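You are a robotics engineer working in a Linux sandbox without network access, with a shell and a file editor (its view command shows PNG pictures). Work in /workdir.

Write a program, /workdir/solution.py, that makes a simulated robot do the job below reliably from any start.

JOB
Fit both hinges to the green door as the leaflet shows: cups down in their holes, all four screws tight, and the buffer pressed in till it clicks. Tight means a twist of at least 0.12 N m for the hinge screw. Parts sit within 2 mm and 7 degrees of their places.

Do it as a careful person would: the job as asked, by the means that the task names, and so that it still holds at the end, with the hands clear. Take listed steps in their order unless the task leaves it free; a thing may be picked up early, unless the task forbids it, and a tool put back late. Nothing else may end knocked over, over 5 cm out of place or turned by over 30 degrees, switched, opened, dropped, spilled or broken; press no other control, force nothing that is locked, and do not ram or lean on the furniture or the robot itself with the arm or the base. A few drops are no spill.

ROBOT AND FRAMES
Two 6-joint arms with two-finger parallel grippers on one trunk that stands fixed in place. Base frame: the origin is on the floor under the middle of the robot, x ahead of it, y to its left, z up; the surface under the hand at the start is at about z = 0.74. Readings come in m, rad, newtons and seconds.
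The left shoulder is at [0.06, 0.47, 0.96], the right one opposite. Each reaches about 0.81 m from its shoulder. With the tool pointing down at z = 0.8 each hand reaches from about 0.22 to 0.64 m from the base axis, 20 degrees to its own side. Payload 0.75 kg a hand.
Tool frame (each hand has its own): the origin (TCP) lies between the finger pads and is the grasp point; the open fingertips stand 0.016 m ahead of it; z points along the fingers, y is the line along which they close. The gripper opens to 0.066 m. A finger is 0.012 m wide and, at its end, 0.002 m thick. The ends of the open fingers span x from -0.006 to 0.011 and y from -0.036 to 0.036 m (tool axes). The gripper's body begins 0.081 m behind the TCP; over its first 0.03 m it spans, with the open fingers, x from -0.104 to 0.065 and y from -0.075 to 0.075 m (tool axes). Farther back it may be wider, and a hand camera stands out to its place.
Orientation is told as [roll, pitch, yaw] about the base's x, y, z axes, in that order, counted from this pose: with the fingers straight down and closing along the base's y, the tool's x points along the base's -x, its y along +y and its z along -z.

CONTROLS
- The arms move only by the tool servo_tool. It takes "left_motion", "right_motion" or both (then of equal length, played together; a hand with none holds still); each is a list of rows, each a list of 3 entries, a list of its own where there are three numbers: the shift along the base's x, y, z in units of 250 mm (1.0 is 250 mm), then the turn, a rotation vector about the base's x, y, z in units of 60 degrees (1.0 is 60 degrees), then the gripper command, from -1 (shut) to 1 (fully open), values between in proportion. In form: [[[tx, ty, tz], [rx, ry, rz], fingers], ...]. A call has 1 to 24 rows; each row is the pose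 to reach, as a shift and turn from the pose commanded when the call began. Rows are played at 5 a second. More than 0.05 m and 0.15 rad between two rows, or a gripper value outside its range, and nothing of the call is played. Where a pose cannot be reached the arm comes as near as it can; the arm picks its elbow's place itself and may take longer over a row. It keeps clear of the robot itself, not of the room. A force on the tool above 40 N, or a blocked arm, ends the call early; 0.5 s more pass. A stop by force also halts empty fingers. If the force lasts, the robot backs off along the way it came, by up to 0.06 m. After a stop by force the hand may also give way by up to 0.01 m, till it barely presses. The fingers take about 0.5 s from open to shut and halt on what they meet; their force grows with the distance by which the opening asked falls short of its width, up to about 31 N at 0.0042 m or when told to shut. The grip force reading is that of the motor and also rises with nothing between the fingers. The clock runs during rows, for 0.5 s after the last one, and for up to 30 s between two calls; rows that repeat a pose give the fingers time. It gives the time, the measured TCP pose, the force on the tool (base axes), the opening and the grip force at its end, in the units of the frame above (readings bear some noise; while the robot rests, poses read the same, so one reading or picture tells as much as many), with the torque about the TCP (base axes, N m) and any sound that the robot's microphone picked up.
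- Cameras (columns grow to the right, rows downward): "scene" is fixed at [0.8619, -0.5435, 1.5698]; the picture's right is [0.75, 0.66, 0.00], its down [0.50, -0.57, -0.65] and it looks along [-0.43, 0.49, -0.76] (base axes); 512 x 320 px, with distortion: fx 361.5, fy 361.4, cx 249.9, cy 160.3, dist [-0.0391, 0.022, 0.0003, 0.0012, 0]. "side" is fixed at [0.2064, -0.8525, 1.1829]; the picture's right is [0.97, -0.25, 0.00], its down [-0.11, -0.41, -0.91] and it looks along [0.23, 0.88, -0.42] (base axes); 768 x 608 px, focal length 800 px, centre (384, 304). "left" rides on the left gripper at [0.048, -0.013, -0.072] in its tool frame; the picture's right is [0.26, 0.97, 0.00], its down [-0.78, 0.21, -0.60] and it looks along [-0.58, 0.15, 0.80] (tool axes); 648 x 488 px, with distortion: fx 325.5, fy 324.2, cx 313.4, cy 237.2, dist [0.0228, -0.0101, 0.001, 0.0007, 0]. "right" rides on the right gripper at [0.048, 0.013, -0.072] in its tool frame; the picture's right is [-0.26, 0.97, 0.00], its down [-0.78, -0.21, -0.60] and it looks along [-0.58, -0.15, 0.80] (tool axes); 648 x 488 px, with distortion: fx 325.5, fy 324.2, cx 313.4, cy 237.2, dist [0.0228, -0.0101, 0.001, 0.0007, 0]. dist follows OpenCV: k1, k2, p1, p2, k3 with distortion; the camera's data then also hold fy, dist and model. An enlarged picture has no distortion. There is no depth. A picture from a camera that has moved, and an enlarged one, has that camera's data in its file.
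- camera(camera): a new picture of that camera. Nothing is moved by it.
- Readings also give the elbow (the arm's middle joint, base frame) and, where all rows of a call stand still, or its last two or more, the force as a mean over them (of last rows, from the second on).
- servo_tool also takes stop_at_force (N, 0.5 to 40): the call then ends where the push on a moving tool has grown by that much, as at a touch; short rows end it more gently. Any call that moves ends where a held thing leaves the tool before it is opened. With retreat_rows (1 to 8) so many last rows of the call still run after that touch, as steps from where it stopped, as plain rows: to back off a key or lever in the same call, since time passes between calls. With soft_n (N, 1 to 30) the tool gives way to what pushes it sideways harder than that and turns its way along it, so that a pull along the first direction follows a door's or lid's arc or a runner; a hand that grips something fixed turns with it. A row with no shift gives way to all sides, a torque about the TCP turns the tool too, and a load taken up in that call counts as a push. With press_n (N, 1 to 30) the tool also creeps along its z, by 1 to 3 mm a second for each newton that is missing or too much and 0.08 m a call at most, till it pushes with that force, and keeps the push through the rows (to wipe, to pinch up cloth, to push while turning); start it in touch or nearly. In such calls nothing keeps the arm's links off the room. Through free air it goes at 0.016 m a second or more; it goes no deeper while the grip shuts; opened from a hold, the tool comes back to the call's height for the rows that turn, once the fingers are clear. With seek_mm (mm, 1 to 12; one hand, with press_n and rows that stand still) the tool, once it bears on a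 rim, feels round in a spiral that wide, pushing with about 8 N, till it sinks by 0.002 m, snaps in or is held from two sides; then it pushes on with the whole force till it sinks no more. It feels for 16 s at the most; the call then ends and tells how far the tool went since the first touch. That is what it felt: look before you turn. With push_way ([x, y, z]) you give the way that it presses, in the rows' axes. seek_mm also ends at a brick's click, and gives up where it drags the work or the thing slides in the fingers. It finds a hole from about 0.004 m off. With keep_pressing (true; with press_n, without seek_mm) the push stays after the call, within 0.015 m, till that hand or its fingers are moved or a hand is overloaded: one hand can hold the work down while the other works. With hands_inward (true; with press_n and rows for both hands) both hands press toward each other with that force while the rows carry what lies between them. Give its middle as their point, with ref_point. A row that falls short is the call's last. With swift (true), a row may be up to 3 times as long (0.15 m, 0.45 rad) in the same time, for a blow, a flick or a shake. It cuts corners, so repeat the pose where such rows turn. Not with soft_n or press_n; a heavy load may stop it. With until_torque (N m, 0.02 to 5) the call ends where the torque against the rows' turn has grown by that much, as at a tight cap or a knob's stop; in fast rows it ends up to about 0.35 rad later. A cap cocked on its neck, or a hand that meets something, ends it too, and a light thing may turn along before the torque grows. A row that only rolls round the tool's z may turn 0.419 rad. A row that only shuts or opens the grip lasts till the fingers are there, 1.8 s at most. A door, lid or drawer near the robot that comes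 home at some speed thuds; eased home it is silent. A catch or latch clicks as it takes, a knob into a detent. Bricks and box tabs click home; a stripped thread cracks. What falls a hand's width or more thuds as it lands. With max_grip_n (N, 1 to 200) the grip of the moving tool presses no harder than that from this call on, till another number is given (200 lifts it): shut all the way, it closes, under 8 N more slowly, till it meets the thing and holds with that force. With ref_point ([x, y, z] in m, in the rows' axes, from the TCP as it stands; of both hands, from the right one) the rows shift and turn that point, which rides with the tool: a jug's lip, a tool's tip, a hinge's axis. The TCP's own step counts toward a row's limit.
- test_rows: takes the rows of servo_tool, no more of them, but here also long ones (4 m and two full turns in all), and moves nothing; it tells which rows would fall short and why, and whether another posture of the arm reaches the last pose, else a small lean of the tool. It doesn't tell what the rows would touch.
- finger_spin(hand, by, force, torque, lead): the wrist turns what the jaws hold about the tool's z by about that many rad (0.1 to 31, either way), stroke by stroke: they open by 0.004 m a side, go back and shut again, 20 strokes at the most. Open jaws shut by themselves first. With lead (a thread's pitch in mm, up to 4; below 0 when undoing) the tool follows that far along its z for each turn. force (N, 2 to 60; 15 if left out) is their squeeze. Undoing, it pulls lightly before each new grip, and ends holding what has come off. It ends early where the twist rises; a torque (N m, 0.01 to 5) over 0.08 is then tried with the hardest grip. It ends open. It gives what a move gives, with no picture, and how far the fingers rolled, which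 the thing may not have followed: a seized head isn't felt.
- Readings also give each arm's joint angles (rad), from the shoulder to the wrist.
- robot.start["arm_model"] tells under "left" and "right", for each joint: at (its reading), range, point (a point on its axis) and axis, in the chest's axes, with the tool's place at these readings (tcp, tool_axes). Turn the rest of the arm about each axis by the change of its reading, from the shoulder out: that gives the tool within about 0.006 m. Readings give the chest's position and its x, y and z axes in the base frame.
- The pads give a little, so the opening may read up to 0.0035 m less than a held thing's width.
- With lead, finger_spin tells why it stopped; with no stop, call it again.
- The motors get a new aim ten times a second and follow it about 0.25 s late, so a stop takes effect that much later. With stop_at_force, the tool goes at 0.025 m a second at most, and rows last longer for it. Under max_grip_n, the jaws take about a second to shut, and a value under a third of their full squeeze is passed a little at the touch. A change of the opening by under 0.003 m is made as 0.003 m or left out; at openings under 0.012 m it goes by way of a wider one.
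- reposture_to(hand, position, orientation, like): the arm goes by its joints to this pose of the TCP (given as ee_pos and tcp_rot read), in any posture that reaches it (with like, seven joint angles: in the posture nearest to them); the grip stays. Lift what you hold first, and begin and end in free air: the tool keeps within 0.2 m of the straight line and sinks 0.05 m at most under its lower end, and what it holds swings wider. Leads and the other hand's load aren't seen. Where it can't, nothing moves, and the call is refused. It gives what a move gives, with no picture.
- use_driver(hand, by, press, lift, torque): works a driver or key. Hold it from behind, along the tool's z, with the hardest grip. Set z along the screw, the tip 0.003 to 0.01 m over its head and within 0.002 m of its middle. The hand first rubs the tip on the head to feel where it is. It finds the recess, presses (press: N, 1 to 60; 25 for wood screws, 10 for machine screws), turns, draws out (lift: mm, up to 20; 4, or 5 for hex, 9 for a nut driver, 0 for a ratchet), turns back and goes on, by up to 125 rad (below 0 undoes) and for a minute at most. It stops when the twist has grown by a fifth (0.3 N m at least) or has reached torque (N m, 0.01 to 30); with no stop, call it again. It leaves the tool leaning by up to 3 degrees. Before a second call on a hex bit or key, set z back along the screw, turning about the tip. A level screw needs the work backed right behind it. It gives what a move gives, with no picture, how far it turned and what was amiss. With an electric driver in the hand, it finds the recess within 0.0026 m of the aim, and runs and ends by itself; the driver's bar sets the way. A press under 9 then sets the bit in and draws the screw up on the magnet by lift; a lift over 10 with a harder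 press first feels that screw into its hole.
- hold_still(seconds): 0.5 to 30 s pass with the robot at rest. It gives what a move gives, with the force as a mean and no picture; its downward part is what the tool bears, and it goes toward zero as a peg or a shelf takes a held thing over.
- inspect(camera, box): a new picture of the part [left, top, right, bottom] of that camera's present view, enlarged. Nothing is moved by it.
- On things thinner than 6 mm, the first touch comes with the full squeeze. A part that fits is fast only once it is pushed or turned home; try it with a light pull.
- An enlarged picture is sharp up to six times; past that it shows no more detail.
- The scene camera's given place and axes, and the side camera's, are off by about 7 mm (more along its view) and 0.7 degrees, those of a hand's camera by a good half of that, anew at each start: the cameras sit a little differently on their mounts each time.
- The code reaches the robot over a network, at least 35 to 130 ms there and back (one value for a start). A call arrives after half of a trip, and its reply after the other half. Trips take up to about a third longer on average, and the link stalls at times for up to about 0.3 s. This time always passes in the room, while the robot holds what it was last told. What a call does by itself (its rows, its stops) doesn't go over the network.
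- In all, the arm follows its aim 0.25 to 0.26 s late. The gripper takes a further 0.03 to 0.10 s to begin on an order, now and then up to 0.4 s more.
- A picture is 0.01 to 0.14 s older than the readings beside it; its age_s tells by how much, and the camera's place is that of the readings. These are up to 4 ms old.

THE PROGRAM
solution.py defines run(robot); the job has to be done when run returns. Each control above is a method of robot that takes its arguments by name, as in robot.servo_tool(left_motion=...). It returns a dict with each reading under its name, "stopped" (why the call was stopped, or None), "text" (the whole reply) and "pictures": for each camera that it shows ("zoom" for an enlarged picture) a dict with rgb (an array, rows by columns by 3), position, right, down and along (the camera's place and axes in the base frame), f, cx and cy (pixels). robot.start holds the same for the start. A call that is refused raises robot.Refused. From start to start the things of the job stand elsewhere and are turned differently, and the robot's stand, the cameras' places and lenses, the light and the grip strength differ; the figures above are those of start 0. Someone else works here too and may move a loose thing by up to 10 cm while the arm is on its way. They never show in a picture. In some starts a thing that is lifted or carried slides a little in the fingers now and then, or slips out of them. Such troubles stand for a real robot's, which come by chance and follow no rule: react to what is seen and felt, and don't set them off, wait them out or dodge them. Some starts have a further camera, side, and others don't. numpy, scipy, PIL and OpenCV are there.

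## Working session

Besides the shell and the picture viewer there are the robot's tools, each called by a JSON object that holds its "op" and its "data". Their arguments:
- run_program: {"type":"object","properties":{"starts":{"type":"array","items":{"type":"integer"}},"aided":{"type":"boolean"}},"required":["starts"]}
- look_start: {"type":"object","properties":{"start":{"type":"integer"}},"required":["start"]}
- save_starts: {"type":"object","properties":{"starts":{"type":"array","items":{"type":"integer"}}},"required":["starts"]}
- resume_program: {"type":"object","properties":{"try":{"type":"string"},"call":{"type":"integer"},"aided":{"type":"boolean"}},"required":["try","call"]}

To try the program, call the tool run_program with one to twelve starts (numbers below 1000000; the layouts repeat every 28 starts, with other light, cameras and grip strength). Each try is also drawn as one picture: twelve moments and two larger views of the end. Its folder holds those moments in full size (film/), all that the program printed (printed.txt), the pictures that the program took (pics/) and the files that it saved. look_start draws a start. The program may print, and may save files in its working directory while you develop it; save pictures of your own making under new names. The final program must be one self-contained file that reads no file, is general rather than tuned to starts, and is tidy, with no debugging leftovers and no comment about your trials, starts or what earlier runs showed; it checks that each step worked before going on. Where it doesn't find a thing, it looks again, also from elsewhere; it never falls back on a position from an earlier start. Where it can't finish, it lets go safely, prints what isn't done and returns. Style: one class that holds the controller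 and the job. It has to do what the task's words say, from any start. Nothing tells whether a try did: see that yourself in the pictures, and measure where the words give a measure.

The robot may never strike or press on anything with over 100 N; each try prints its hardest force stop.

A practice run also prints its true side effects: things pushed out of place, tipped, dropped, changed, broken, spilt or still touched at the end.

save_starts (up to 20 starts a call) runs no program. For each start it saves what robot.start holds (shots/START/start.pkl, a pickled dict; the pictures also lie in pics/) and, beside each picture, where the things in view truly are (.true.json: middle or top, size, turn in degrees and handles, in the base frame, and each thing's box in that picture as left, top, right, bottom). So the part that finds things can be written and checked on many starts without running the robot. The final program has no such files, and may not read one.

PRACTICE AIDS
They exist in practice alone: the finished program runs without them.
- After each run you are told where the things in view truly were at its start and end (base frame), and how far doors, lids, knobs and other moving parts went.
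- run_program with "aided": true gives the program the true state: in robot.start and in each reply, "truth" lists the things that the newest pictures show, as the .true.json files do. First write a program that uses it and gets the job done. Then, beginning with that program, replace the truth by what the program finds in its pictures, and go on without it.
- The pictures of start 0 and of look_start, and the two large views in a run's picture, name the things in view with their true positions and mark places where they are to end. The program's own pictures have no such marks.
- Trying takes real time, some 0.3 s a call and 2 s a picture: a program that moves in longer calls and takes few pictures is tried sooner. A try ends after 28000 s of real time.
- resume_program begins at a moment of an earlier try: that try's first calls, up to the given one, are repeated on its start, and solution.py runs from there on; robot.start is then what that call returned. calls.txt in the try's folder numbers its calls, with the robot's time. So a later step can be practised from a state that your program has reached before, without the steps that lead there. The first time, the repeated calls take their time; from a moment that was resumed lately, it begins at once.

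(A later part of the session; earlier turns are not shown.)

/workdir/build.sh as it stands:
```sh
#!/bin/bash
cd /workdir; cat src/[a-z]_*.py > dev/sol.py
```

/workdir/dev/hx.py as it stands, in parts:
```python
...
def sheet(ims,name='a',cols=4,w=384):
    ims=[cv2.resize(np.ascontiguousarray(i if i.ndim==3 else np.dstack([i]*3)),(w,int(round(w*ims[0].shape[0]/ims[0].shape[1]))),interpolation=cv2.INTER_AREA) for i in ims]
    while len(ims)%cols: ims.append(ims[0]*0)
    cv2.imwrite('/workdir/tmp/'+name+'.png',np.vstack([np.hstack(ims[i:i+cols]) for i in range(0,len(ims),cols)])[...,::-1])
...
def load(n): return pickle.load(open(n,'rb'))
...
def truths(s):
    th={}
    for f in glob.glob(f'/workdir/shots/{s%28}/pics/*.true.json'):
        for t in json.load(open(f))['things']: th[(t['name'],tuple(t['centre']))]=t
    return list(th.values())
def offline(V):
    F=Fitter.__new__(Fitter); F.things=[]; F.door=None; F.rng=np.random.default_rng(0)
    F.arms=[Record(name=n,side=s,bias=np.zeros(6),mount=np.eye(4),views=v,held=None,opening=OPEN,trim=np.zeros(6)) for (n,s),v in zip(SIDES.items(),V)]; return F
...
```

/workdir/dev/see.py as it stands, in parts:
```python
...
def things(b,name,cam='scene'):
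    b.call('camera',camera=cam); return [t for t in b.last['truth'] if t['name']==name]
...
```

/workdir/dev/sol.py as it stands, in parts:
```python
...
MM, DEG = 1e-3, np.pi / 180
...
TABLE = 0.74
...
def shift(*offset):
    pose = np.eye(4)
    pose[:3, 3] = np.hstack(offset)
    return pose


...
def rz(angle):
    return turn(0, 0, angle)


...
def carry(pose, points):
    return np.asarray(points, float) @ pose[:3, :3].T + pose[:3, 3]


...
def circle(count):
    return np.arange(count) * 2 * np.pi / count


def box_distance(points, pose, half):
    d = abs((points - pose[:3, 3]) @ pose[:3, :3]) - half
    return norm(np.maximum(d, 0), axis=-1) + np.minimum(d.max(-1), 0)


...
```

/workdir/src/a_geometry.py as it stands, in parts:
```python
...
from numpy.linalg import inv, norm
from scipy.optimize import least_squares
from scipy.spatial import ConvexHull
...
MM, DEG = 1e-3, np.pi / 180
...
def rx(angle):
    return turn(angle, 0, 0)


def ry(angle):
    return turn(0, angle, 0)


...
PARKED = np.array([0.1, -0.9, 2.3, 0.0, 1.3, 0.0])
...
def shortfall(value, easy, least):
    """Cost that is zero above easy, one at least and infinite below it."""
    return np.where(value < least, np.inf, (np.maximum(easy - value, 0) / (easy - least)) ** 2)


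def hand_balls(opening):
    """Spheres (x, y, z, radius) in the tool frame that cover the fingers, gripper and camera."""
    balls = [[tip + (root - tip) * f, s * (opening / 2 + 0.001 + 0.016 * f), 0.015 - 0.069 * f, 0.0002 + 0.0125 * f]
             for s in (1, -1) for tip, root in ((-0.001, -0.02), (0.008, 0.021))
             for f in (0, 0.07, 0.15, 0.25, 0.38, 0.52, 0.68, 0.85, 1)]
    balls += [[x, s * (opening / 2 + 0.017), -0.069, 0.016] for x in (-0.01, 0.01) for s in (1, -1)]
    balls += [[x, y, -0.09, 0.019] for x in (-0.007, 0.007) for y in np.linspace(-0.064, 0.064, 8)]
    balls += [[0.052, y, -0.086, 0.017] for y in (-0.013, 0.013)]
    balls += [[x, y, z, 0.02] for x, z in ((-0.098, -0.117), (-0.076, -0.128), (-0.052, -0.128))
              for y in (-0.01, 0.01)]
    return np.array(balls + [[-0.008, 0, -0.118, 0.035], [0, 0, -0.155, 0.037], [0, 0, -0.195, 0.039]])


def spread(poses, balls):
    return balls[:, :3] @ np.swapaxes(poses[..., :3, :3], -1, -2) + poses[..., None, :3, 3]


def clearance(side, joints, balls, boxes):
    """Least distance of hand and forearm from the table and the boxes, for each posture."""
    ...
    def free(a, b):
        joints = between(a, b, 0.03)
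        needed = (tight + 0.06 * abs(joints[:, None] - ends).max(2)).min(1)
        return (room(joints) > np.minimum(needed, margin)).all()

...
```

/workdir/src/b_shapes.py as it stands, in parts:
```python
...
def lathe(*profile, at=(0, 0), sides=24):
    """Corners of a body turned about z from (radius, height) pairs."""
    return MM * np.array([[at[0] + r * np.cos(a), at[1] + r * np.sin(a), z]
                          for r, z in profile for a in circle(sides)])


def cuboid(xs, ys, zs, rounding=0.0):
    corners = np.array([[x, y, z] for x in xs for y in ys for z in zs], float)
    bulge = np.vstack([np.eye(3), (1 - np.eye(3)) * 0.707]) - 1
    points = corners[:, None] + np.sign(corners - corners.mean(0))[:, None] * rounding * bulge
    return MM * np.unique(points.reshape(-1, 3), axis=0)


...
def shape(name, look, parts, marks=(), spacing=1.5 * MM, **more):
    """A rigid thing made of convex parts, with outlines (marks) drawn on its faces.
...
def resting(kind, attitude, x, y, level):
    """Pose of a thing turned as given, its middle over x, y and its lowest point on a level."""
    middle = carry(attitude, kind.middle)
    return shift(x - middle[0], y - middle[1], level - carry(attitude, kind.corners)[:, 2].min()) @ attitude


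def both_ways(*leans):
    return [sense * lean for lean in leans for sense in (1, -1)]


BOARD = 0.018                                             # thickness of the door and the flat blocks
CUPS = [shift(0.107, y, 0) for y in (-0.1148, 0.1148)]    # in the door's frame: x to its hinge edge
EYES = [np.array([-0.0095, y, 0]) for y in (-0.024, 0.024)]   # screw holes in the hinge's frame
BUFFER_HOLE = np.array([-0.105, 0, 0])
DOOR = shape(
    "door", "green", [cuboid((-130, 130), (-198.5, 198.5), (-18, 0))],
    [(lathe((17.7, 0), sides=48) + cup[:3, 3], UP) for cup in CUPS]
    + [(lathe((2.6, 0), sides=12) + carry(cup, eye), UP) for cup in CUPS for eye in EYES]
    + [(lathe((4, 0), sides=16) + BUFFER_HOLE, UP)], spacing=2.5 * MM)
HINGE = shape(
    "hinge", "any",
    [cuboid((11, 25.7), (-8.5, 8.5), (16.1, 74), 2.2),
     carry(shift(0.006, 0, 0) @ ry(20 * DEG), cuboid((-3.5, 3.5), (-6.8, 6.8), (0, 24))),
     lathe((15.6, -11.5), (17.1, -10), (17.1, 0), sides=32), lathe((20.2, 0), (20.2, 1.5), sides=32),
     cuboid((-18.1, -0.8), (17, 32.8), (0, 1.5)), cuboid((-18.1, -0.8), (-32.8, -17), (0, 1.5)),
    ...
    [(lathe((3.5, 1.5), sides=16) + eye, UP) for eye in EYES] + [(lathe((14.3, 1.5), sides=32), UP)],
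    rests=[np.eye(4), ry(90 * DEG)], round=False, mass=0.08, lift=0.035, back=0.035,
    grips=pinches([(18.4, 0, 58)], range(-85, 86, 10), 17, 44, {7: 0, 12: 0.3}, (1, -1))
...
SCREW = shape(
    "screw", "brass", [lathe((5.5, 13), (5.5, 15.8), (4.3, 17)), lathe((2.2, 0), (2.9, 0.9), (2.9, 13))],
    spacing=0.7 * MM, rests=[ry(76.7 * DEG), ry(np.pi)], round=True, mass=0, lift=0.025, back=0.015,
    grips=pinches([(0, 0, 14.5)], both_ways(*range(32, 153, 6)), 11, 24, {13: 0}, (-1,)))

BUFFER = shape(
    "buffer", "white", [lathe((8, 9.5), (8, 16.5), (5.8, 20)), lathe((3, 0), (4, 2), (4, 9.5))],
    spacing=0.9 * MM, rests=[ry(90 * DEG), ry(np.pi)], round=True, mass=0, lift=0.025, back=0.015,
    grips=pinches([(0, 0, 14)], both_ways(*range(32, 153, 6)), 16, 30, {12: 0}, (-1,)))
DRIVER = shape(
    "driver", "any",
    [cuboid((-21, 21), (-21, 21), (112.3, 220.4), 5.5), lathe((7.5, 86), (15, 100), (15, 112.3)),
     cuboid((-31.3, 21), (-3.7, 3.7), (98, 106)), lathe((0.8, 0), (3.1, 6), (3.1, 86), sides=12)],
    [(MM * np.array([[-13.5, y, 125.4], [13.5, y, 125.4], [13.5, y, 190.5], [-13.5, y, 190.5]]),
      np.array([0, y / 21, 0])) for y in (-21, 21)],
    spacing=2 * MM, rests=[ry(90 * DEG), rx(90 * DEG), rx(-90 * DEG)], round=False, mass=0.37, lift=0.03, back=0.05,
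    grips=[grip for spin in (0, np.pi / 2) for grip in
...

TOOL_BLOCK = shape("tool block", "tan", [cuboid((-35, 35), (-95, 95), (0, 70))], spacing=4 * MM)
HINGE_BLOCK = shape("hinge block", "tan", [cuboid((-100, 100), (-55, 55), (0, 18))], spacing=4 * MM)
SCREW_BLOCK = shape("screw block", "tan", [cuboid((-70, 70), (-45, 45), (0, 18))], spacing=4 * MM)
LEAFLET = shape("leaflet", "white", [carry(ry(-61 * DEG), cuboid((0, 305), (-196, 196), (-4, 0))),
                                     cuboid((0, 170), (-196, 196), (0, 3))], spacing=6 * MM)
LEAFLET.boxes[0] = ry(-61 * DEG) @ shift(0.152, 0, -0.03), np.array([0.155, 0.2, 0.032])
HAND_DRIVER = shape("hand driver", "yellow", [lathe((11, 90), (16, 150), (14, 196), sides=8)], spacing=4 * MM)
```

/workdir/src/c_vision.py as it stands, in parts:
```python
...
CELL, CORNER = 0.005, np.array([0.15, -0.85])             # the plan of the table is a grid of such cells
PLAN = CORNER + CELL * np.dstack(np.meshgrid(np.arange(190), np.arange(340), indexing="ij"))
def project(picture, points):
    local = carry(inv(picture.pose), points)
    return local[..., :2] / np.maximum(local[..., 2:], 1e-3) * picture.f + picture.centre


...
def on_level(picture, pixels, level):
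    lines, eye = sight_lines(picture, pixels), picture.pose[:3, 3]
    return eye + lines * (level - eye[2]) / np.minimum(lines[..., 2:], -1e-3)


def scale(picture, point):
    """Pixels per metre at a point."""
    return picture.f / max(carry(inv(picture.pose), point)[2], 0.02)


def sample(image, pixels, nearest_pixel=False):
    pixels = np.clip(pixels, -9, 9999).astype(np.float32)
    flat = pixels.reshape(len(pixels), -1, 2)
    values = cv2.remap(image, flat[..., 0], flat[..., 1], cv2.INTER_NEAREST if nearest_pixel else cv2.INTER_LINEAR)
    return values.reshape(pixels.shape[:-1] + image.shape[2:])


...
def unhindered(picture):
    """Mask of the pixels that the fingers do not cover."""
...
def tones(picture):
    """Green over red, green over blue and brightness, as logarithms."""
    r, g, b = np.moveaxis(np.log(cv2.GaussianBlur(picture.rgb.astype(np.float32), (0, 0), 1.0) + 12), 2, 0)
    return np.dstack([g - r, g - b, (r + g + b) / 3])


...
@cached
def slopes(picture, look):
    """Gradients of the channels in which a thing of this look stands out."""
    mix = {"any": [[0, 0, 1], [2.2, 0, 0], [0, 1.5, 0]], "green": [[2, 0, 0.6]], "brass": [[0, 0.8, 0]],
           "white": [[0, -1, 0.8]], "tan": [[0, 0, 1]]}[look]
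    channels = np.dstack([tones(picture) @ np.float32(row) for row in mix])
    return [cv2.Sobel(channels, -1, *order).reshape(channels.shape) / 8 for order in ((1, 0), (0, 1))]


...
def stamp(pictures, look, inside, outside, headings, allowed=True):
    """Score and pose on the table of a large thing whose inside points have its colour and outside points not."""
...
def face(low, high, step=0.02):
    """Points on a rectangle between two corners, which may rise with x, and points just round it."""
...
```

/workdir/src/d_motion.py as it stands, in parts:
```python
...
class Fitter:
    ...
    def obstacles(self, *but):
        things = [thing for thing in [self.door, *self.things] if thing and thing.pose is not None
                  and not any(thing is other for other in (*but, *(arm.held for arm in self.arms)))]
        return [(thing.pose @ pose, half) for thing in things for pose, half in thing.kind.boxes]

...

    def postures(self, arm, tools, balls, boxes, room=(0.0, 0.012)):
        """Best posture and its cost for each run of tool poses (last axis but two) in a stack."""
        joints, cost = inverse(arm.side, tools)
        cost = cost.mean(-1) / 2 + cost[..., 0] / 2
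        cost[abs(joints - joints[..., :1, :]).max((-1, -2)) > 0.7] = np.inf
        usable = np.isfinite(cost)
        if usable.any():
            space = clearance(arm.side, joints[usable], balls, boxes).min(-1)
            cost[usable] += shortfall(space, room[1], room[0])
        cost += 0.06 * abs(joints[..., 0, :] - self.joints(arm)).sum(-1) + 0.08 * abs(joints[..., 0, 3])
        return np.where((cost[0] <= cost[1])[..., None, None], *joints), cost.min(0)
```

View /workdir/tmp/a.png

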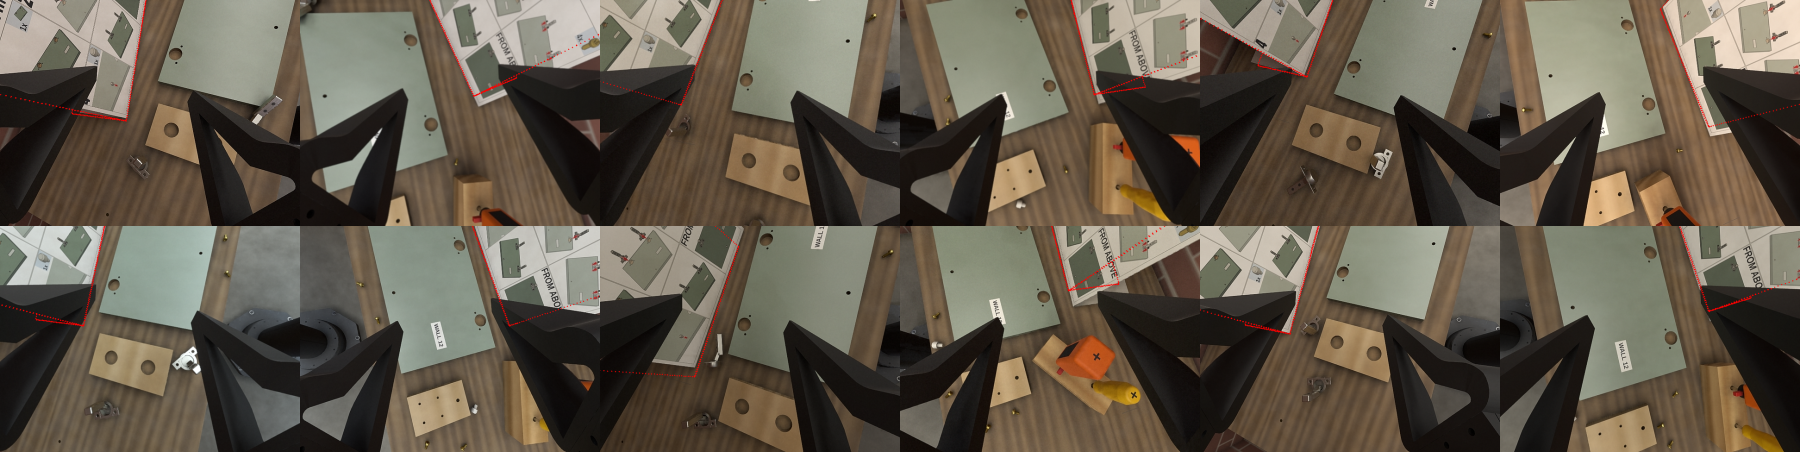

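```bash
cd /workdir; python3 - <<'E'
p='/workdir/src/c_vision.py'; s=open(p).read()
s=s.replace('''@cached
def slopes(''','''@cached
def salience(picture, look, size):
    """How much each pixel looks like a small thing on bare wood or on the door."""
    span = size * scale(picture, on_level(picture, np.array(picture.rgb.shape[1::-1]) / 2, TABLE))
    tone = (tones(picture) - picture.tint) * (unhindered(picture) > 0.99)[..., None]
    coarse = np.clip(tone * 100 + 128, 0, 255).astype(np.uint8)
    ground = (cv2.medianBlur(coarse, min(int(0.8 * span) * 2 + 9, 201)) - 128.0) / 100
    a, b, v = np.moveaxis(ground, 2, 0)
    plain = ((abs(a) < 0.1) & (abs(b - 0.03) < 0.1) | (a > 0.18) & (b > -0.2)) & (v > -0.5)
    step = tone - ground
    measure = {"brass": step[..., 1] / 0.3 * (tone[..., 0] > -0.25),
               "white": (step[..., 2] - step[..., 1]) / 0.7 * (tone[..., 1] < -0.08) * (step[..., 2] > 0.1),
               "any": norm(step * [3, 3, 1], axis=2) / 0.3 - 0.5}[look]
    return cv2.GaussianBlur((np.clip(measure, 0, 1) * plain).astype(np.float32), (0, 0), span / 6)


@cached
def slopes(''')
open(p,'w').write(s)
p='/workdir/src/b_shapes.py'; s=open(p).read()
s=s.replace('196','204').replace('(14, 204)','(14, 196)').replace('[0.155, 0.2, 0.032]','[0.155, 0.205, 0.032]')
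open(p,'w').write(s)
E
cat >> src/e_look.py <<'E'
    def level(self, points):
        """Height of the surface under points (x, y)."""
        height = np.full(np.shape(points)[:-1], TABLE)
        for thing in [self.door, *self.things]:
            if thing.kind in (DOOR, HINGE_BLOCK, SCREW_BLOCK):
                local = (points - thing.pose[:2, 3]) @ thing.pose[:2, :2]
                height[(abs(local) < thing.kind.corners.max(0)[:2]).all(-1)] = TABLE + BOARD
        return height

    def suspects(self, kind, pictures, but=None):
        """Places that look like a thing of this kind and hold nothing known, with their merits."""
        points = np.dstack([PLAN, self.level(PLAN) + kind.size / 5])
        pixels = [project(picture, points) for picture in pictures]
        seen = [sample(unhindered(picture), at) for picture, at in zip(pictures, pixels)]
        merit = sum(weight * sample(salience(picture, kind.look, kind.size), at)
                    for picture, at, weight in zip(pictures, pixels, seen)) / (sum(seen) + 0.3)
        around = np.ones((int(kind.size / CELL / 3) * 2 + 5,) * 2)
        peaks = (merit > 0.05) & (merit == cv2.dilate(merit, around))
        points, merit = points[peaks], merit[peaks]
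        for thing in self.things:
            if thing is not but and thing.pose is not None and thing.kind not in (HINGE_BLOCK, SCREW_BLOCK):
                for pose, half in thing.kind.boxes:
                    merit *= box_distance(points, thing.pose @ pose, half) > 0.008
        return [(merit[i], points[i]) for i in np.argsort(-merit) if merit[i] > 0]

E
./build.sh; cd dev; cat > t1.py <<'E'
from hx import *
S=load('/workdir/tmp/surv.pkl'); ims=[]
for s in range(28):
    e=[t for t in truths(s) if t['name']=='electric cross screwdriver']; y=[t for t in truths(s) if t['name']=='cross screwdriver']
    if e and y: print(s,(carry(inv(shift(e[0]['centre'])@rz((e[0]['yaw']+90)*DEG)),y[0]['centre'])*1e3).round(),end=' ')
print()
for (arms,door,th),s in zip(S,(113,116,118,120,129,137)):
    V=[v for a_ in arms for v in a_.views]
    for v in V: v.cache={}
    F=offline([a.views for a in arms]); F.door=Record(kind=DOOR,pose=door)
    F.things=[Record(kind=LEAFLET,pose=stamp(V,'white',*face((0,-.204,0),(.148,.204,.267),.03),np.arange(-30,31,5)*DEG,PLAN[...,0]>door[0,3]+.13)[1]),
      Record(kind=HINGE_BLOCK,pose=stamp(V,'tan',*face((-.1,-.055,BOARD),(.1,.055,BOARD)),circle(48)[:24])[1]),
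      Record(kind=SCREW_BLOCK,pose=stamp(V,'tan',*face((-.07,-.045,BOARD),(.07,.045,BOARD)),circle(48)[:24])[1])]
    e=[t for t in truths(s)+th if t['name']=='tool block'][0]
    F.things.append(Record(kind=TOOL_BLOCK,pose=shift(e['centre'][:2],TABLE)@rz((e['yaw']+90)*DEG)))
    t=time.time()
    for kind,nm in ((SCREW,'hinge screw'),(BUFFER,'door buffer'),(HINGE,'concealed hinge')):
        tr=np.array([t['centre'] for t in truths(s)+th if t['name']==nm])
        print(s,kind.name,' '.join('%.2f%s'%(m,'*%d'%(d*1e3) if (d:=norm((tr-p)[:,:2],axis=1).min())<.04 else '(%d,%d)'%tuple(p[:2]*100)) for m,p in F.suspects(kind,V)[:8]))
    print(time.time()-t)
E
python3 t1.py
```

```text
0 [  2. -84. -58.] 1 [  2. -83. -58.] 2 [  0. -83. -58.] 3 [  2. -84. -58.] 4 [  1. -83. -58.] 5 [  1. -84. -58.] 6 [  0. -84. -58.] 7 [  2. -84. -58.] 9 [  0. -83. -58.] 10 [  1. -84. -58.] 11 [  2. -84. -58.] 12 [  1. -83. -58.] 14 [  1. -83. -58.] 15 [  1. -84. -58.] 16 [  1. -83. -58.] 17 [  2. -84. -58.] 18 [  1. -84. -58.] 19 [  1. -84. -58.] 20 [  1. -83. -58.] 21 [  2. -84. -58.] 22 [  0. -85. -58.] 24 [  2. -84. -58.] 26 [  1. -83. -58.] 27 [  1. -84. -58.] 
113 screw 0.63*2 0.56*3 0.53*5 0.52*2 0.42(55,1) 0.33(55,-21) 0.28(73,-51) 0.24(63,-75)
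113 buffer 0.52*3 0.35(43,-20) 0.33(57,-23) 0.33(42,-26) 0.32(57,0) 0.31(57,-19) 0.31(57,3) 0.29(57,-28)
113 hinge 0.79(41,-39) 0.77(40,-33) 0.76(54,-79) 0.69*30 0.66(90,-18) 0.65(49,13) 0.65(24,25) 0.65(24,-29)
2.2573094367980957
116 screw 0.66*5 0.65*5 0.59*6 0.52*7 0.42(41,-76) 0.41(60,10) 0.40(60,-65) 0.38(49,-65)
116 buffer 0.62*8 0.61(82,-21) 0.39(47,-10) 0.38(38,-66) 0.37(48,-15) 0.34(62,10) 0.32(43,-76) 0.31(62,-18)
116 hinge 0.77(46,-28) 0.76(71,-69) 0.76(47,-72) 0.75(57,-71) 0.70(59,18) 0.65(28,27) 0.64(28,-19) 0.64(43,67)
2.294520616531372
118 screw 0.63*9 0.59*7 0.56*4 0.56*6 0.43(60,6) 0.34(59,-16) 0.33(50,-70) 0.33(48,-70)
118 buffer 0.59*10 0.52(46,23) 0.50(46,28) 0.42(48,-19) 0.39(49,-15) 0.36(62,13) 0.33(38,13) 0.32(62,4)
118 hinge 0.83(46,-35) 0.79(57,15) 0.74(48,-74) 0.74(89,-31) 0.72(60,-74) 0.70*8 0.63(60,-23) 0.60(64,27)
1.697549819946289
120 screw 0.64*4 0.61*8 0.59*5 0.57*6 0.46(95,-46) 0.41(69,7) 0.39(96,-43) 0.33(44,-70)
120 buffer 0.65(93,21) 0.64(90,-24) 0.58*8 0.44(48,23) 0.41(58,-19) 0.39(46,19) 0.38(56,-14) 0.36(71,14)
120 hinge 0.74(52,-74) 0.72(62,-73) 0.72(56,-35) 0.68(102,-29) 0.65(59,17) 0.63*11 0.61(87,-43) 0.60(66,24)
1.579850673675537
129 screw 0.68*10 0.67*8 0.65(40,-72) 0.60*7 0.59*7 0.58(40,-61) 0.39(60,15) 0.38(48,-64)
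129 buffer 0.64(67,20) 0.57(67,26) 0.43*6 0.43(48,-10) 0.38(47,-5) 0.31(37,-61) 0.30(90,25) 0.28(42,-63)
129 hinge 0.83(47,-25) 0.74(46,-69) 0.73(55,-69) 0.65(28,-19) 0.64(29,27) 0.59*30 0.59(54,26) 0.59(104,-34)
1.6616930961608887
137 screw 0.65*8 0.59*8 0.58*7 0.57*7 0.46(95,-51) 0.37(65,1) 0.37(66,-76) 0.36(42,-75)
137 buffer 0.67*4 0.66(96,-21) 0.61(92,24) 0.43(54,-20) 0.42(54,-26) 0.39(67,8) 0.39(43,8) 0.32(40,-76)
137 hinge 0.77(45,-41) 0.76(50,-79) 0.74(63,8) 0.71(57,12) 0.68(63,22) 0.66(54,-37) 0.64(33,17) 0.62(64,-27)
1.6900625228881836
```

```bash
cd /workdir/dev; cat > t2.py <<'E'
from hx import *
S=load('/workdir/tmp/surv.pkl'); ims=[]
for k,i in ((1,1),(1,3),(2,1),(4,1),(5,3),(1,8)):
    v=[v for a_ in S[k][0] for v in a_.views][i]; v.cache={}
    t=(tones(v)-v.tint)*(unhindered(v)>.99)[...,None]
    ims.append([v.rgb,np.clip(128+(t[...,0]-t[...,1])*400,0,255).astype(np.uint8),(salience(v,'any',HINGE.size)*255).astype(np.uint8)])
sheet([im[j] for j in range(3) for im in ims],cols=6,w=320)
E
python3 t2.py
```

```text
(no output)
```

View /workdir/tmp/a.png

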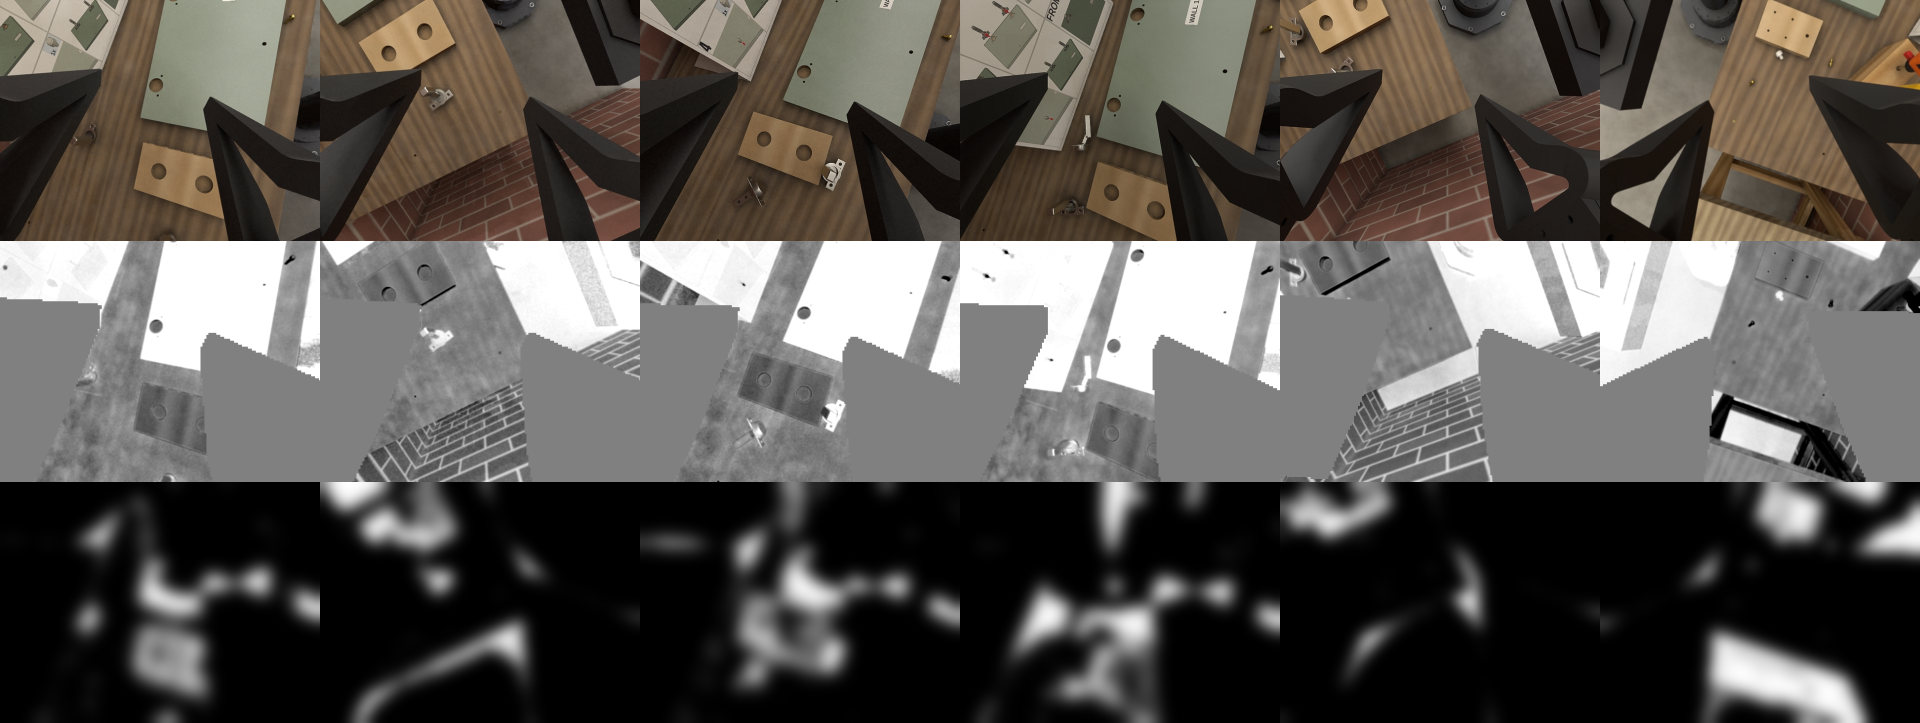

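```bash
cd /workdir; python3 - <<'E'
p='/workdir/src/c_vision.py'; s=open(p).read()
i=s.index('@cached\ndef salience'); j=s.index('@cached\ndef slopes')
s=s[:i]+'''@cached
def salience(picture, look, size):
    """How much each pixel looks like a small thing on bare wood or on the door."""
    dots = scale(picture, on_level(picture, np.array(picture.rgb.shape[1::-1]) / 2, TABLE))
    covered = unhindered(picture) < 0.99
    tone = (tones(picture) - picture.tint)[tuple(distance_transform_edt(covered, return_indices=True)[1])]
    coarse = np.clip(tone * 100 + 128, 0, 255).astype(np.uint8)
    ground = (cv2.medianBlur(coarse, min(int(0.03 * dots) * 2 + 3, 201)) - 128.0) / 100
    (a, b, v), (da, db, dv) = np.moveaxis(ground, 2, 0), np.moveaxis(tone - ground, 2, 0)
    wood, door = (abs(a - 0.02) < 0.1) & (abs(b) < 0.13) & (v > -0.6), (a > 0.18) & (b > -0.18) & (v > -0.1)
    measure = {"brass": (wood | door) * (a + da > -0.25) * db / 0.3,
               "white": (wood | door) * (b + db < -0.1) * np.minimum(dv / 0.3, -db / 0.05),
               "any": wood * (da - db - 0.03) / 0.1 + door * (abs(dv) - 0.1) / 0.3}[look]
    return cv2.GaussianBlur((np.clip(measure, 0, 1) * ~covered).astype(np.float32), (0, 0), size * dots / 7)


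'''+s[j:]
open(p,'w').write(s)
p='/workdir/src/a_geometry.py'; s=open(p).read()
s=s.replace('from scipy.optimize','from scipy.ndimage import distance_transform_edt\nfrom scipy.optimize')
open(p,'w').write(s)
E
sed -i 's/+ kind.size \/ 5\]/+ kind.size \/ 7]/' src/e_look.py; ./build.sh; cd dev; python3 t1.py | tail -n +2
```

```text
113 screw 0.69*2 0.64*3 0.61*5 0.57*2 0.53(55,-21) 0.51(55,1) 0.36(64,-59) 0.32(63,-76)
113 buffer 0.73(82,-20) 0.72*2 0.64(43,-26) 0.62(43,-20) 0.60(57,-19) 0.58(32,-28) 0.57(57,-23) 0.55(34,13)
113 hinge 0.40(56,1) 0.38(56,-21) 0.36*10 0.30*30 0.24(43,-21) 0.19(59,55) 0.18(32,-29) 0.18(57,-29)
2.564601421356201
116 screw 0.72*5 0.72*5 0.67(48,-65) 0.63*6 0.60(59,-65) 0.59(66,-76) 0.58*7 0.55(60,-11)
116 buffer 0.74*8 0.71(48,-15) 0.69(47,-10) 0.57(37,-18) 0.56(50,47) 0.52(43,-76) 0.52(62,-13) 0.51(62,19)
116 hinge 0.46*13 0.37(60,-11) 0.36(60,12) 0.32(48,-12) 0.24*12 0.22(44,-35) 0.19(38,-64) 0.17(61,-18)
2.726097583770752
118 screw 0.70*9 0.63*6 0.63*4 0.62*7 0.53(60,5) 0.50(60,-16) 0.39(64,-71) 0.37(58,-54)
118 buffer 0.71(49,-19) 0.71(46,24) 0.70*10 0.68(49,-16) 0.66(46,27) 0.63(38,13) 0.63(62,-18) 0.60(37,-24)
118 hinge 0.52*5 0.37(60,-17) 0.36(61,6) 0.34(40,60) 0.34(49,60) 0.31(48,-17) 0.27(52,-37) 0.23(57,60)
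2.8478682041168213
120 screw 0.72(96,-44) 0.71*4 0.67*8 0.65*5 0.64*6 0.53(69,-16) 0.49(69,7) 0.48(45,-70)
120 buffer 0.75(58,-18) 0.71(48,23) 0.66(56,-14) 0.66*8 0.65(71,14) 0.63(90,-24) 0.59(72,-17) 0.59(72,-14)
120 hinge 0.49*1 0.42*17 0.35(70,-16) 0.31(70,7) 0.30(57,-18) 0.20(62,-37) 0.19(49,-71) 0.18(72,-24)
2.6958272457122803
129 screw 0.74*8 0.73*10 0.72(46,-64) 0.72(48,-64) 0.71(52,-64) 0.66*7 0.65(40,-61) 0.64*7
129 buffer 0.82(67,23) 0.75*10 0.69(48,-10) 0.65(49,-5) 0.51(37,-14) 0.50(63,17) 0.47(42,-72) 0.45(63,14)
129 hinge 0.38*10 0.38*9 0.36(61,16) 0.32(56,-62) 0.30(60,-6) 0.29(48,-9) 0.27(42,-61) 0.19(38,23)
2.0232701301574707
137 screw 0.72*8 0.72(95,-51) 0.65*7 0.65*8 0.63*7 0.55(42,-76) 0.51(65,-22) 0.50(65,0)
137 buffer 0.76*4 0.74(54,-26) 0.72(54,-20) 0.44(67,-24) 0.43(98,-23) 0.42(43,-29) 0.36(67,8) 0.33(62,32)
137 hinge 0.45*8 0.34*18 0.34(65,-22) 0.32(66,1) 0.29(53,-22) 0.19(40,-33) 0.17(46,-75) 0.17(63,-85)
2.0366508960723877
```

```bash
cd /workdir; python3 - <<'E'
p='/workdir/src/b_shapes.py'; s=open(p).read()
s=s.replace("both_ways(*range(32, 153, 6))","range(32, 153, 5)").replace("lift=0.025, back=0.015","lift=0.025, back=0.035")
s=s.replace("mass=0.08, lift=0.035, back=0.035","mass=0.08, lift=0.035, back=0.05")
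s=s.replace('''TOOL_BLOCK = shape("tool block", "tan", [cuboid((-35, 35), (-95, 95), (0, 70))], spacing=4 * MM)
''','''TOOL_BLOCK = shape("tool block", "tan", [cuboid((-35, 35), (-137, 53), (-6, 64)),
                                         lathe((16, 64), (16, 190), at=(0, -84), sides=8)], spacing=4 * MM)
''')
i=s.index('HAND_DRIVER = shape(')
s=s[:i]+'''SPOTS = [(x, y) for x in (-0.09, -0.04, 0.02) for y in (-0.16, -0.11, -0.06, 0, 0.05, 0.11, 0.16)
         if norm([x + 0.105, y]) > 0.04 and (x < -0.05 or y > -0.08)]     # on the door, clear of holes and label


def unseen(height):
    """Stands in for all that has not been seen yet, up to a height over the table."""
    return Record(kind=shape("unseen", "any", [cuboid((350, 1300), (-900, 900), (0, height / MM))], spacing=1),
                  pose=shift(0, 0, TABLE), fitted=False)


def canonical(kind, pose):
    """A round thing's pose, rolled so that its x points down as far as it can."""
    return pose @ rz(np.arctan2(-pose[2, 1], -pose[2, 0])) if kind.round else pose


def rolled(pose):
    return np.array([pose @ rz(angle) for angle in circle(24)])


def runs(kind, tools, lift):
    """For each tool pose at a thing: that pose, the pose drawn back, and the pose lifted."""
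    return np.stack([shift(0, 0, 0.004) @ tools, shift(0, 0, 0.004) @ tools @ shift(0, 0, -kind.back),
                     shift(0, 0, lift) @ tools], -3)


'''
open(p,'w').write(s)
p='/workdir/src/a_geometry.py'; s=open(p).read()
s=s.replace("0.0002 + 0.0125 * f]","0.0002 + 0.0145 * f]").replace("-0.069, 0.016]","-0.069, 0.019]").replace("-0.09, 0.019]","-0.09, 0.023]").replace("-0.086, 0.017]","-0.086, 0.021]").replace("[[x, y, z, 0.02] for","[[x, y, z, 0.024] for")
open(p,'w').write(s)
p='/workdir/src/d_motion.py'; s=open(p).read()
s=s.replace("room=(0.0, 0.012)):","room=(0.003, 0.014)):").replace("        if usable.any():\n            space = clearance(arm.side, joints[usable], balls, boxes).min(-1)","        if usable.any() and boxes:\n            space = np.hstack([clearance(arm.side, part, balls, boxes).min(-1)\n                               for part in np.array_split(joints[usable], usable.sum() // 500 + 1)])")
open(p,'w').write(s)
E
cat > src/f_handle.py <<'E'
    # ---- choosing grips

    def grip_costs(self, thing, poses, lift, boxes):
        """Postures and costs, by arm, pose and grip, for taking or leaving a thing at some poses."""
        kind = thing.kind
        tools = runs(kind, poses[:, None] @ np.array([grip.tool for grip in kind.grips]), lift)
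        balls = hand_balls(kind.grips[0].opening)
        joints, cost = zip(*(self.postures(arm, tools, balls, boxes) for arm in self.arms))
        return np.array(joints), np.array(cost)

    def prospects(self, thing, targets, lift):
        """Places on the door to lay a thing down, and the cost still to come from each place and each grip."""
        kind, boxes = thing.kind, self.obstacles(thing)
        own = np.array([grip.cost for grip in kind.grips])
        direct = self.grip_costs(thing, targets, lift, boxes)[1].min(1)
        places = np.array([self.door.pose @ resting(kind, rz(angle) @ rest, x, y, 0) for x, y in SPOTS
                           for angle in circle(16) for rest in kind.rests[:kind.stable]])
        hulls = spread(places, kind.hull)
        crowded = [box_distance(hulls, *box).min(1) < 0.03 for box in self.obstacles(thing, self.door)]
        overhang = abs(carry(inv(self.door.pose), hulls)[..., :2]).max(1) > DOOR.corners.max(0)[:2]
        places = places[~np.any(crowded, 0) & ~overhang.any(1)]
        cost = self.grip_costs(thing, places, kind.lift, None)[1]
        balls = hand_balls(kind.grips[0].opening)
        for k, grip in enumerate(kind.grips):
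            heights = (places @ grip.tool)[:, 2] @ np.c_[balls[:, :3], np.ones(len(balls))].T - balls[:, 3]
            cost[:, :, k] += shortfall(heights.min(1) + 0.004 - TABLE - BOARD, 0.014, 0.003)
        from_grip = direct
        for _ in range(3):
            from_place = (cost + own + from_grip[:, None]).min((0, 2)) + REGRIP
            from_grip = np.minimum(direct, (cost + from_place[:, None]).min(1))
        return places, from_place, from_grip + own

    def choose_grip(self, thing, from_grip):
        """The arm, the grip and the drawn-back posture with which to take a thing."""
        pose = canonical(thing.kind, thing.pose)
        poses = rolled(pose) if thing.kind.round and abs(pose[2, 2]) > 0.7 else pose[None]
        joints, cost = self.grip_costs(thing, poses, self.lift(thing), self.obstacles(thing))
        cost = cost + from_grip[:, None] + thing.misses * self.rng.random(cost.shape) / 2
        a, p, g = np.unravel_index(cost.argmin(), cost.shape)
        if not np.isfinite(cost[a, p, g]):
            raise RuntimeError(f"no grip brings the {thing.kind.name} to its place")
        thing.pose = poses[p]
        return self.arms[a], thing.kind.grips[g], joints[a, p, g, 1]

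    def choose_pose(self, arm, poses, lift, extra=0.0):
        """Cost, pose and lifted posture of the best of some poses for the held thing."""
        tools = runs(arm.held.kind, poses @ inv(arm.grip.hold), lift)
        joints, cost = self.postures(arm, tools, hand_balls(arm.grip.opening), self.obstacles())
        best = np.argmin(cost + extra)
        return (cost + extra)[best], poses[best], joints[best, 2]

    def lift(self, thing):
        """How far a thing has to rise to come free."""
        return DRAW if thing.kind is DRIVER and thing.pose[2, 2] > 0.9 else thing.kind.lift

E
python3 - <<'E'
p='/workdir/src/b_shapes.py'; s=open(p).read()
s=s.replace("rests=[np.eye(4), ry(90 * DEG)], round","rests=[np.eye(4), ry(90 * DEG)], stable=1, round").replace("ry(np.pi)], round","ry(np.pi)], stable=1, round").replace("rx(-90 * DEG)], round","rx(-90 * DEG)], stable=1, round")
s=s.replace("SPOTS = [","DRAW = 0.08                                               # lift that frees the driver from its block\nREGRIP = 2.5                                              # cost of laying a thing down and taking it again\nSPOTS = [")
open(p,'w').write(s)
E
./build.sh; cd dev; cat >> hx.py <<'E'
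def true_pose(t):
    c=np.array(t['centre']); n=t['name']
    if n=='concealed hinge': K,A=HINGE,rz((t['yaw']+90)*DEG)@ry(t['tilt']*DEG)
    elif n=='hinge screw': K,A=SCREW,rz(t['yaw']*DEG)@ry(t['tilt']*DEG)
    elif n=='door buffer': K,A=BUFFER,rz(t['yaw']*DEG)@ry(t['tilt']*DEG)
    elif n=='electric cross screwdriver': return DRIVER,shift(c-[0,0,.153])@rz((t['yaw']+90)*DEG)
    elif n=='hinge block': return HINGE_BLOCK,shift(c[:2],TABLE)@rz((t['yaw']+90)*DEG)
    elif n=='screw block': return SCREW_BLOCK,shift(c[:2],TABLE)@rz((t['yaw']+90)*DEG)
    elif n=='wall unit door': return DOOR,shift(c[:2],TABLE+BOARD)@rz((t['yaw']+90)*DEG)
    else: return None,None
    return K,shift(c-carry(A,K.middle))@A
E
cat > t3.py <<'E'
from hx import *
import sys
DOORS={4:(.505,0),25:(.555,-.1)}
DRV={8:(.76,-.33,-106),23:(.68,-.25,-90)}
def world(s):
    F=offline([[],[]]); F.joints=lambda arm:PARKED
    for t in truths(s):
        K,T=true_pose(t)
        if K is DOOR: F.door=Record(kind=K,pose=T)
        elif K and not any(o.kind is K and norm(o.pose[:3,3]-T[:3,3])<.01 for o in F.things): F.things.append(Record(kind=K,pose=T,misses=0))
    if F.door is None: F.door=Record(kind=DOOR,pose=shift(*DOORS[s],.758))
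    if s in DRV: F.things.append(Record(kind=DRIVER,pose=shift(*DRV[s][:2],.746)@rz((DRV[s][2]+90)*DEG),misses=0))
    d=[t for t in F.things if t.kind is DRIVER][0]
    F.things+=[Record(kind=TOOL_BLOCK,pose=d.pose),Record(kind=LEAFLET,pose=shift(F.door.pose[0,3]+.21,F.door.pose[1,3]+.04,TABLE))]
    return F
def best(F,t,targets,lift):
    pl,fp,fg=F.prospects(t,targets,lift)
    pose=canonical(t.kind,t.pose); j,c=F.grip_costs(t,pose[None],F.lift(t),F.obstacles(t))
    return '%.1f'%(c+fg[:,None]).min()
if __name__=='__main__':
  for s in map(int,sys.argv[1:]):
    F=world(s); t0=time.time(); D=F.door.pose; out=[]
    H=[t for t in F.things if t.kind is HINGE]
    out+=['H']+['/'.join(best(F,h,(D@c)[None],.035) for c in CUPS) for h in H]
    for h,c in zip(H,CUPS): h.pose=D@c
    eyes=[D@c@shift(e) for c in CUPS for e in EYES]
    out+=['S']+['/'.join(best(F,t,rolled(e),.025) for e in (eyes[0],eyes[2])) for t in F.things if t.kind is SCREW]
    out+=['B']+[best(F,t,rolled(D@shift(BUFFER_HOLE)),.025) for t in F.things if t.kind is BUFFER]
    out+=['D']+['/'.join(best(F,t,rolled(shift(0,0,.012)@e),.03) for e in eyes) for t in F.things if t.kind is DRIVER]
    print(s,*out,'%.0fs'%(time.time()-t0),flush=True)
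E
(python3 t3.py $(seq 0 13) > ../tmp/o1 2>&1 & python3 t3.py $(seq 14 27) > ../tmp/o2 2>&1; wait); cat ../tmp/o1 ../tmp/o2
```

```text
0 H 5.8/5.9 7.0/3.0 S 1.9/7.9 1.9/7.8 inf/inf 2.0/8.2 B 1.0 D 1.2/1.2/inf/inf 2s
1 H 3.7/3.8 1.1/2.4 S 1.1/1.8 1.2/1.6 3.3/6.3 1.2/1.7 B 5.3 D 0.9/0.9/1.0/1.1 2s
2 H inf/0.9 inf/3.1 S 2.4/5.6 6.4/5.4 2.7/6.3 7.0/6.3 B 1.8 D 1.0/1.2/5.0/4.9 2s
3 H 6.8/1.6 5.7/0.5 S 5.3/5.3 5.6/5.5 1.8/5.4 5.2/5.2 B 4.7 D 0.9/1.0/4.1/4.1 3s
4 H 4.2/1.0 5.1/5.2 S 2.3/7.3 1.5/2.5 inf/inf inf/inf B inf D 0.9/1.0/5.4/5.4 2s
5 H 5.3/1.9 5.2/1.8 S 5.9/6.9 1.3/6.1 1.5/6.1 1.6/6.1 B 1.3 D inf/inf/inf/inf 2s
6 H 4.0/2.0 inf/inf S 1.4/6.7 1.4/6.7 inf/inf 5.1/6.7 B 1.0 D 1.5/1.5/2.7/inf 2s
7 H 5.6/0.6 5.8/0.6 S 5.5/5.5 3.2/1.7 2.0/5.5 1.6/5.8 B 4.8 D 2.6/2.7/6.2/6.2 2s
8 H inf/inf inf/inf S inf/inf 3.1/inf 2.4/inf 5.9/inf B inf D 1.3/1.4/inf/inf 2s
9 H 4.2/1.0 4.2/1.1 S 1.5/6.1 inf/inf 5.1/6.2 1.5/6.1 B inf D 1.2/1.2/6.0/6.0 3s
10 H 5.8/0.8 5.6/0.6 S 5.4/5.4 1.7/5.3 5.8/5.8 inf/inf B 2.2 D 0.9/1.0/4.1/4.1 3s
11 H 6.0/2.5 6.2/4.7 S 1.4/6.1 1.4/6.1 1.8/6.2 5.6/6.5 B 5.1 D 0.9/0.9/5.3/5.3 2s
12 H 5.2/0.7 6.3/1.6 S 1.8/6.1 5.4/5.9 3.5/6.3 1.8/5.9 B 1.3 D 1.8/1.9/6.0/5.9 2s
13 H 5.1/3.3 5.7/2.2 S 1.7/6.2 1.7/2.2 inf/inf 2.9/6.3 B 1.8 D 1.0/1.0/5.4/5.4 2s
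14 H 5.3/4.1 5.2/0.8 S 6.2/6.3 6.0/6.4 6.2/6.0 1.6/5.9 B 1.7 D 1.1/1.1/5.1/5.0 3s
15 H inf/inf 5.2/3.9 S 1.7/5.8 2.7/6.2 1.5/5.8 1.6/5.8 B 1.2 D inf/inf/inf/inf 2s
16 H 6.7/2.1 5.1/1.1 S inf/inf 1.7/5.9 3.1/2.0 5.4/5.9 B inf D 1.0/1.0/4.7/4.6 2s
17 H 5.7/1.0 inf/inf S 6.1/6.5 1.5/5.8 5.3/1.9 2.1/5.9 B 1.3 D 1.1/1.1/5.1/5.1 2s
18 H 4.2/1.0 4.9/4.7 S 5.6/6.6 2.6/7.7 1.6/6.8 5.2/6.2 B 5.0 D 1.1/1.2/5.7/5.7 2s
19 H 7.1/3.1 6.4/2.5 S 1.8/7.8 2.1/8.2 1.8/7.8 2.0/8.2 B inf D 1.2/1.2/inf/inf 2s
20 H 3.8/inf 3.7/inf S 2.0/6.4 2.2/3.7 5.6/6.9 4.8/6.0 B 4.6 D 1.6/1.6/2.0/2.3 2s
21 H 5.2/0.9 8.5/4.4 S 1.6/5.9 1.5/5.8 1.8/6.3 7.0/7.1 B 4.8 D 1.0/1.1/5.0/5.0 2s
22 H 5.0/inf 5.0/inf S 1.4/2.6 1.3/2.5 5.5/6.7 5.9/7.1 B 5.4 D 1.1/1.1/1.3/1.8 2s
23 H 5.1/1.0 5.2/3.8 S 5.4/5.9 6.4/6.4 1.6/5.8 2.1/6.5 B 5.1 D 1.0/1.1/4.5/4.5 2s
24 H 4.3/4.3 5.3/1.9 S 1.6/6.1 1.4/6.2 2.6/7.7 5.1/6.2 B 1.0 D 0.9/1.0/5.3/5.3 2s
25 H 4.2/inf 4.5/inf S 5.1/inf 2.8/inf 1.5/inf inf/inf B inf D 1.1/1.1/1.8/8.4 2s
26 H 6.4/1.7 5.2/4.0 S 1.8/5.9 inf/inf 2.3/6.3 1.9/6.4 B 4.6 D inf/inf/inf/inf 3s
27 H 5.2/0.9 5.2/0.8 S 1.7/5.8 1.7/6.3 2.0/6.1 1.8/6.6 B 1.2 D inf/inf/inf/inf 3s
```

```bash
cd /workdir/dev; cat > t4.py <<'E'
from t3 import *
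for s in range(28):
    F=world(s)
    for t in F.things:
        if t.kind in (SCREW,BUFFER,HINGE):
          for flip in ((0,) if t.kind is HINGE else (0,1)):
            m=carry(t.pose,t.kind.middle); T=shift(m)@rz(np.pi*flip)@shift(-m)@t.pose
            pose=canonical(t.kind,T); c=F.grip_costs(t,pose[None],F.lift(t),F.obstacles(t))[1]
            if not np.isfinite(c).any():
                c0=F.grip_costs(t,pose[None],F.lift(t),None)[1]; c1=F.grip_costs(t,pose[None],F.lift(t),[(shift(9,9,9),np.ones(3))])[1]
                near=min((min(box_distance(carry(T,t.kind.hull),o.pose@b,h).min() for b,h in o.kind.boxes),o.kind.name) for o in F.things+[F.door] if o is not t)
                print(s,t.kind.name,flip,(m*1e3).round(),'tip az %.0f'%(np.arctan2(-T[1,2],-T[0,2])/DEG),'ik %.1f table %.1f'%(c0.min(),c1.min()),'%.0f %s'%(near[0]*1e3,near[1]))
E
python3 t4.py; python3 - <<'E'
from hx import *
S=load('/workdir/runs/033_start113/survey.pkl')[1]
print([t for t in S if t['name'] in('hinge screw','door buffer')][:2])
E
grep -n "yaw" see.py | head
```

```text
0 screw 0 [ 386. -180.  744.] tip az 43 ik inf table inf 32 door
0 buffer 1 [ 464. -420.  748.] tip az 9 ik inf table inf 32 screw
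1 screw 1 [ 607. -325.  744.] tip az 101 ik 1.1 table 1.5 25 tool block
4 screw 0 [ 404. -451.  744.] tip az 9 ik inf table inf 84 buffer
4 screw 0 [359. -63. 744.] tip az -83 ik 0.3 table 0.7 11 door
4 screw 1 [359. -63. 744.] tip az 97 ik 0.4 table 0.8 10 door
4 buffer 0 [ 448. -362.  748.] tip az 143 ik 0.2 table 0.5 9 screw block
4 buffer 1 [ 448. -362.  748.] tip az -37 ik 0.3 table 0.5 6 screw block
6 hinge 0 [624. 382. 763.] tip az -125 ik inf table inf 33 hinge block
6 screw 0 [ 666. -303.  744.] tip az 118 ik inf table inf 54 door
6 screw 1 [ 666. -303.  744.] tip az -62 ik inf table inf 54 door
7 buffer 1 [ 276. -131.  748.] tip az 169 ik 0.3 table 0.5 0 screw block
8 screw 0 [ 448. -109.  744.] tip az 45 ik inf table inf 20 door
8 buffer 0 [ 633. -388.  748.] tip az -132 ik 0.4 table 0.7 9 screw block
8 buffer 1 [ 633. -388.  748.] tip az 48 ik 0.4 table 0.7 7 screw block
9 screw 0 [ 402. -437.  744.] tip az 3 ik inf table inf 53 screw
9 buffer 0 [ 421. -222.  748.] tip az -9 ik 0.3 table 0.6 15 door
10 screw 0 [ 422. -262.  744.] tip az -76 ik 0.3 table 0.6 8 screw block
10 buffer 1 [ 388. -134.  748.] tip az 157 ik 0.3 table 0.5 11 screw block
13 screw 0 [ 324. -154.  744.] tip az 45 ik inf table inf 44 door
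15 hinge 0 [375. 263. 763.] tip az 42 ik 0.3 table 0.6 5 door
16 screw 0 [ 375. -322.  744.] tip az 32 ik 1.5 table inf 34 screw block
16 buffer 0 [ 532. -244.  748.] tip az -61 ik 0.3 table 0.6 -0 screw block
16 buffer 1 [ 532. -244.  748.] tip az 119 ik 0.3 table 0.5 2 screw block
17 hinge 0 [675. 249. 762.] tip az 110 ik inf table inf 20 leaflet
18 buffer 1 [ 530. -294.  748.] tip az -16 ik 0.3 table 0.6 4 screw block
19 buffer 0 [ 570. -238.  748.] tip az 126 ik 0.7 table 1.0 8 screw block
20 screw 1 [ 605. -425.  744.] tip az -85 ik 0.5 table 0.9 26 screw
20 buffer 1 [ 526. -412.  748.] tip az -6 ik 0.5 table 0.8 0 screw block
23 buffer 1 [ 417. -176.  748.] tip az 44 ik inf table inf 18 screw block
25 screw 0 [ 586. -418.  744.] tip az 62 ik 0.3 table 0.7 13 screw block
25 buffer 0 [ 399. -331.  748.] tip az 21 ik inf table inf 28 screw block
26 screw 0 [ 443. -329.  744.] tip az 17 ik inf table inf 30 screw block
[{'name': 'hinge screw', 'centre': [0.417, -0.512, 0.744], 'size': [0.011, 0.011, 0.017], 'yaw': 36.0, 'tilt': 76, 'foot_top_z': [0.737, 0.752]}, {'name': 'hinge screw', 'centre': [0.303, -0.323, 0.744], 'size': [0.011, 0.011, 0.017], 'yaw': 103.0, 'tilt': 77, 'foot_top_z': [0.736, 0.753]}]
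```

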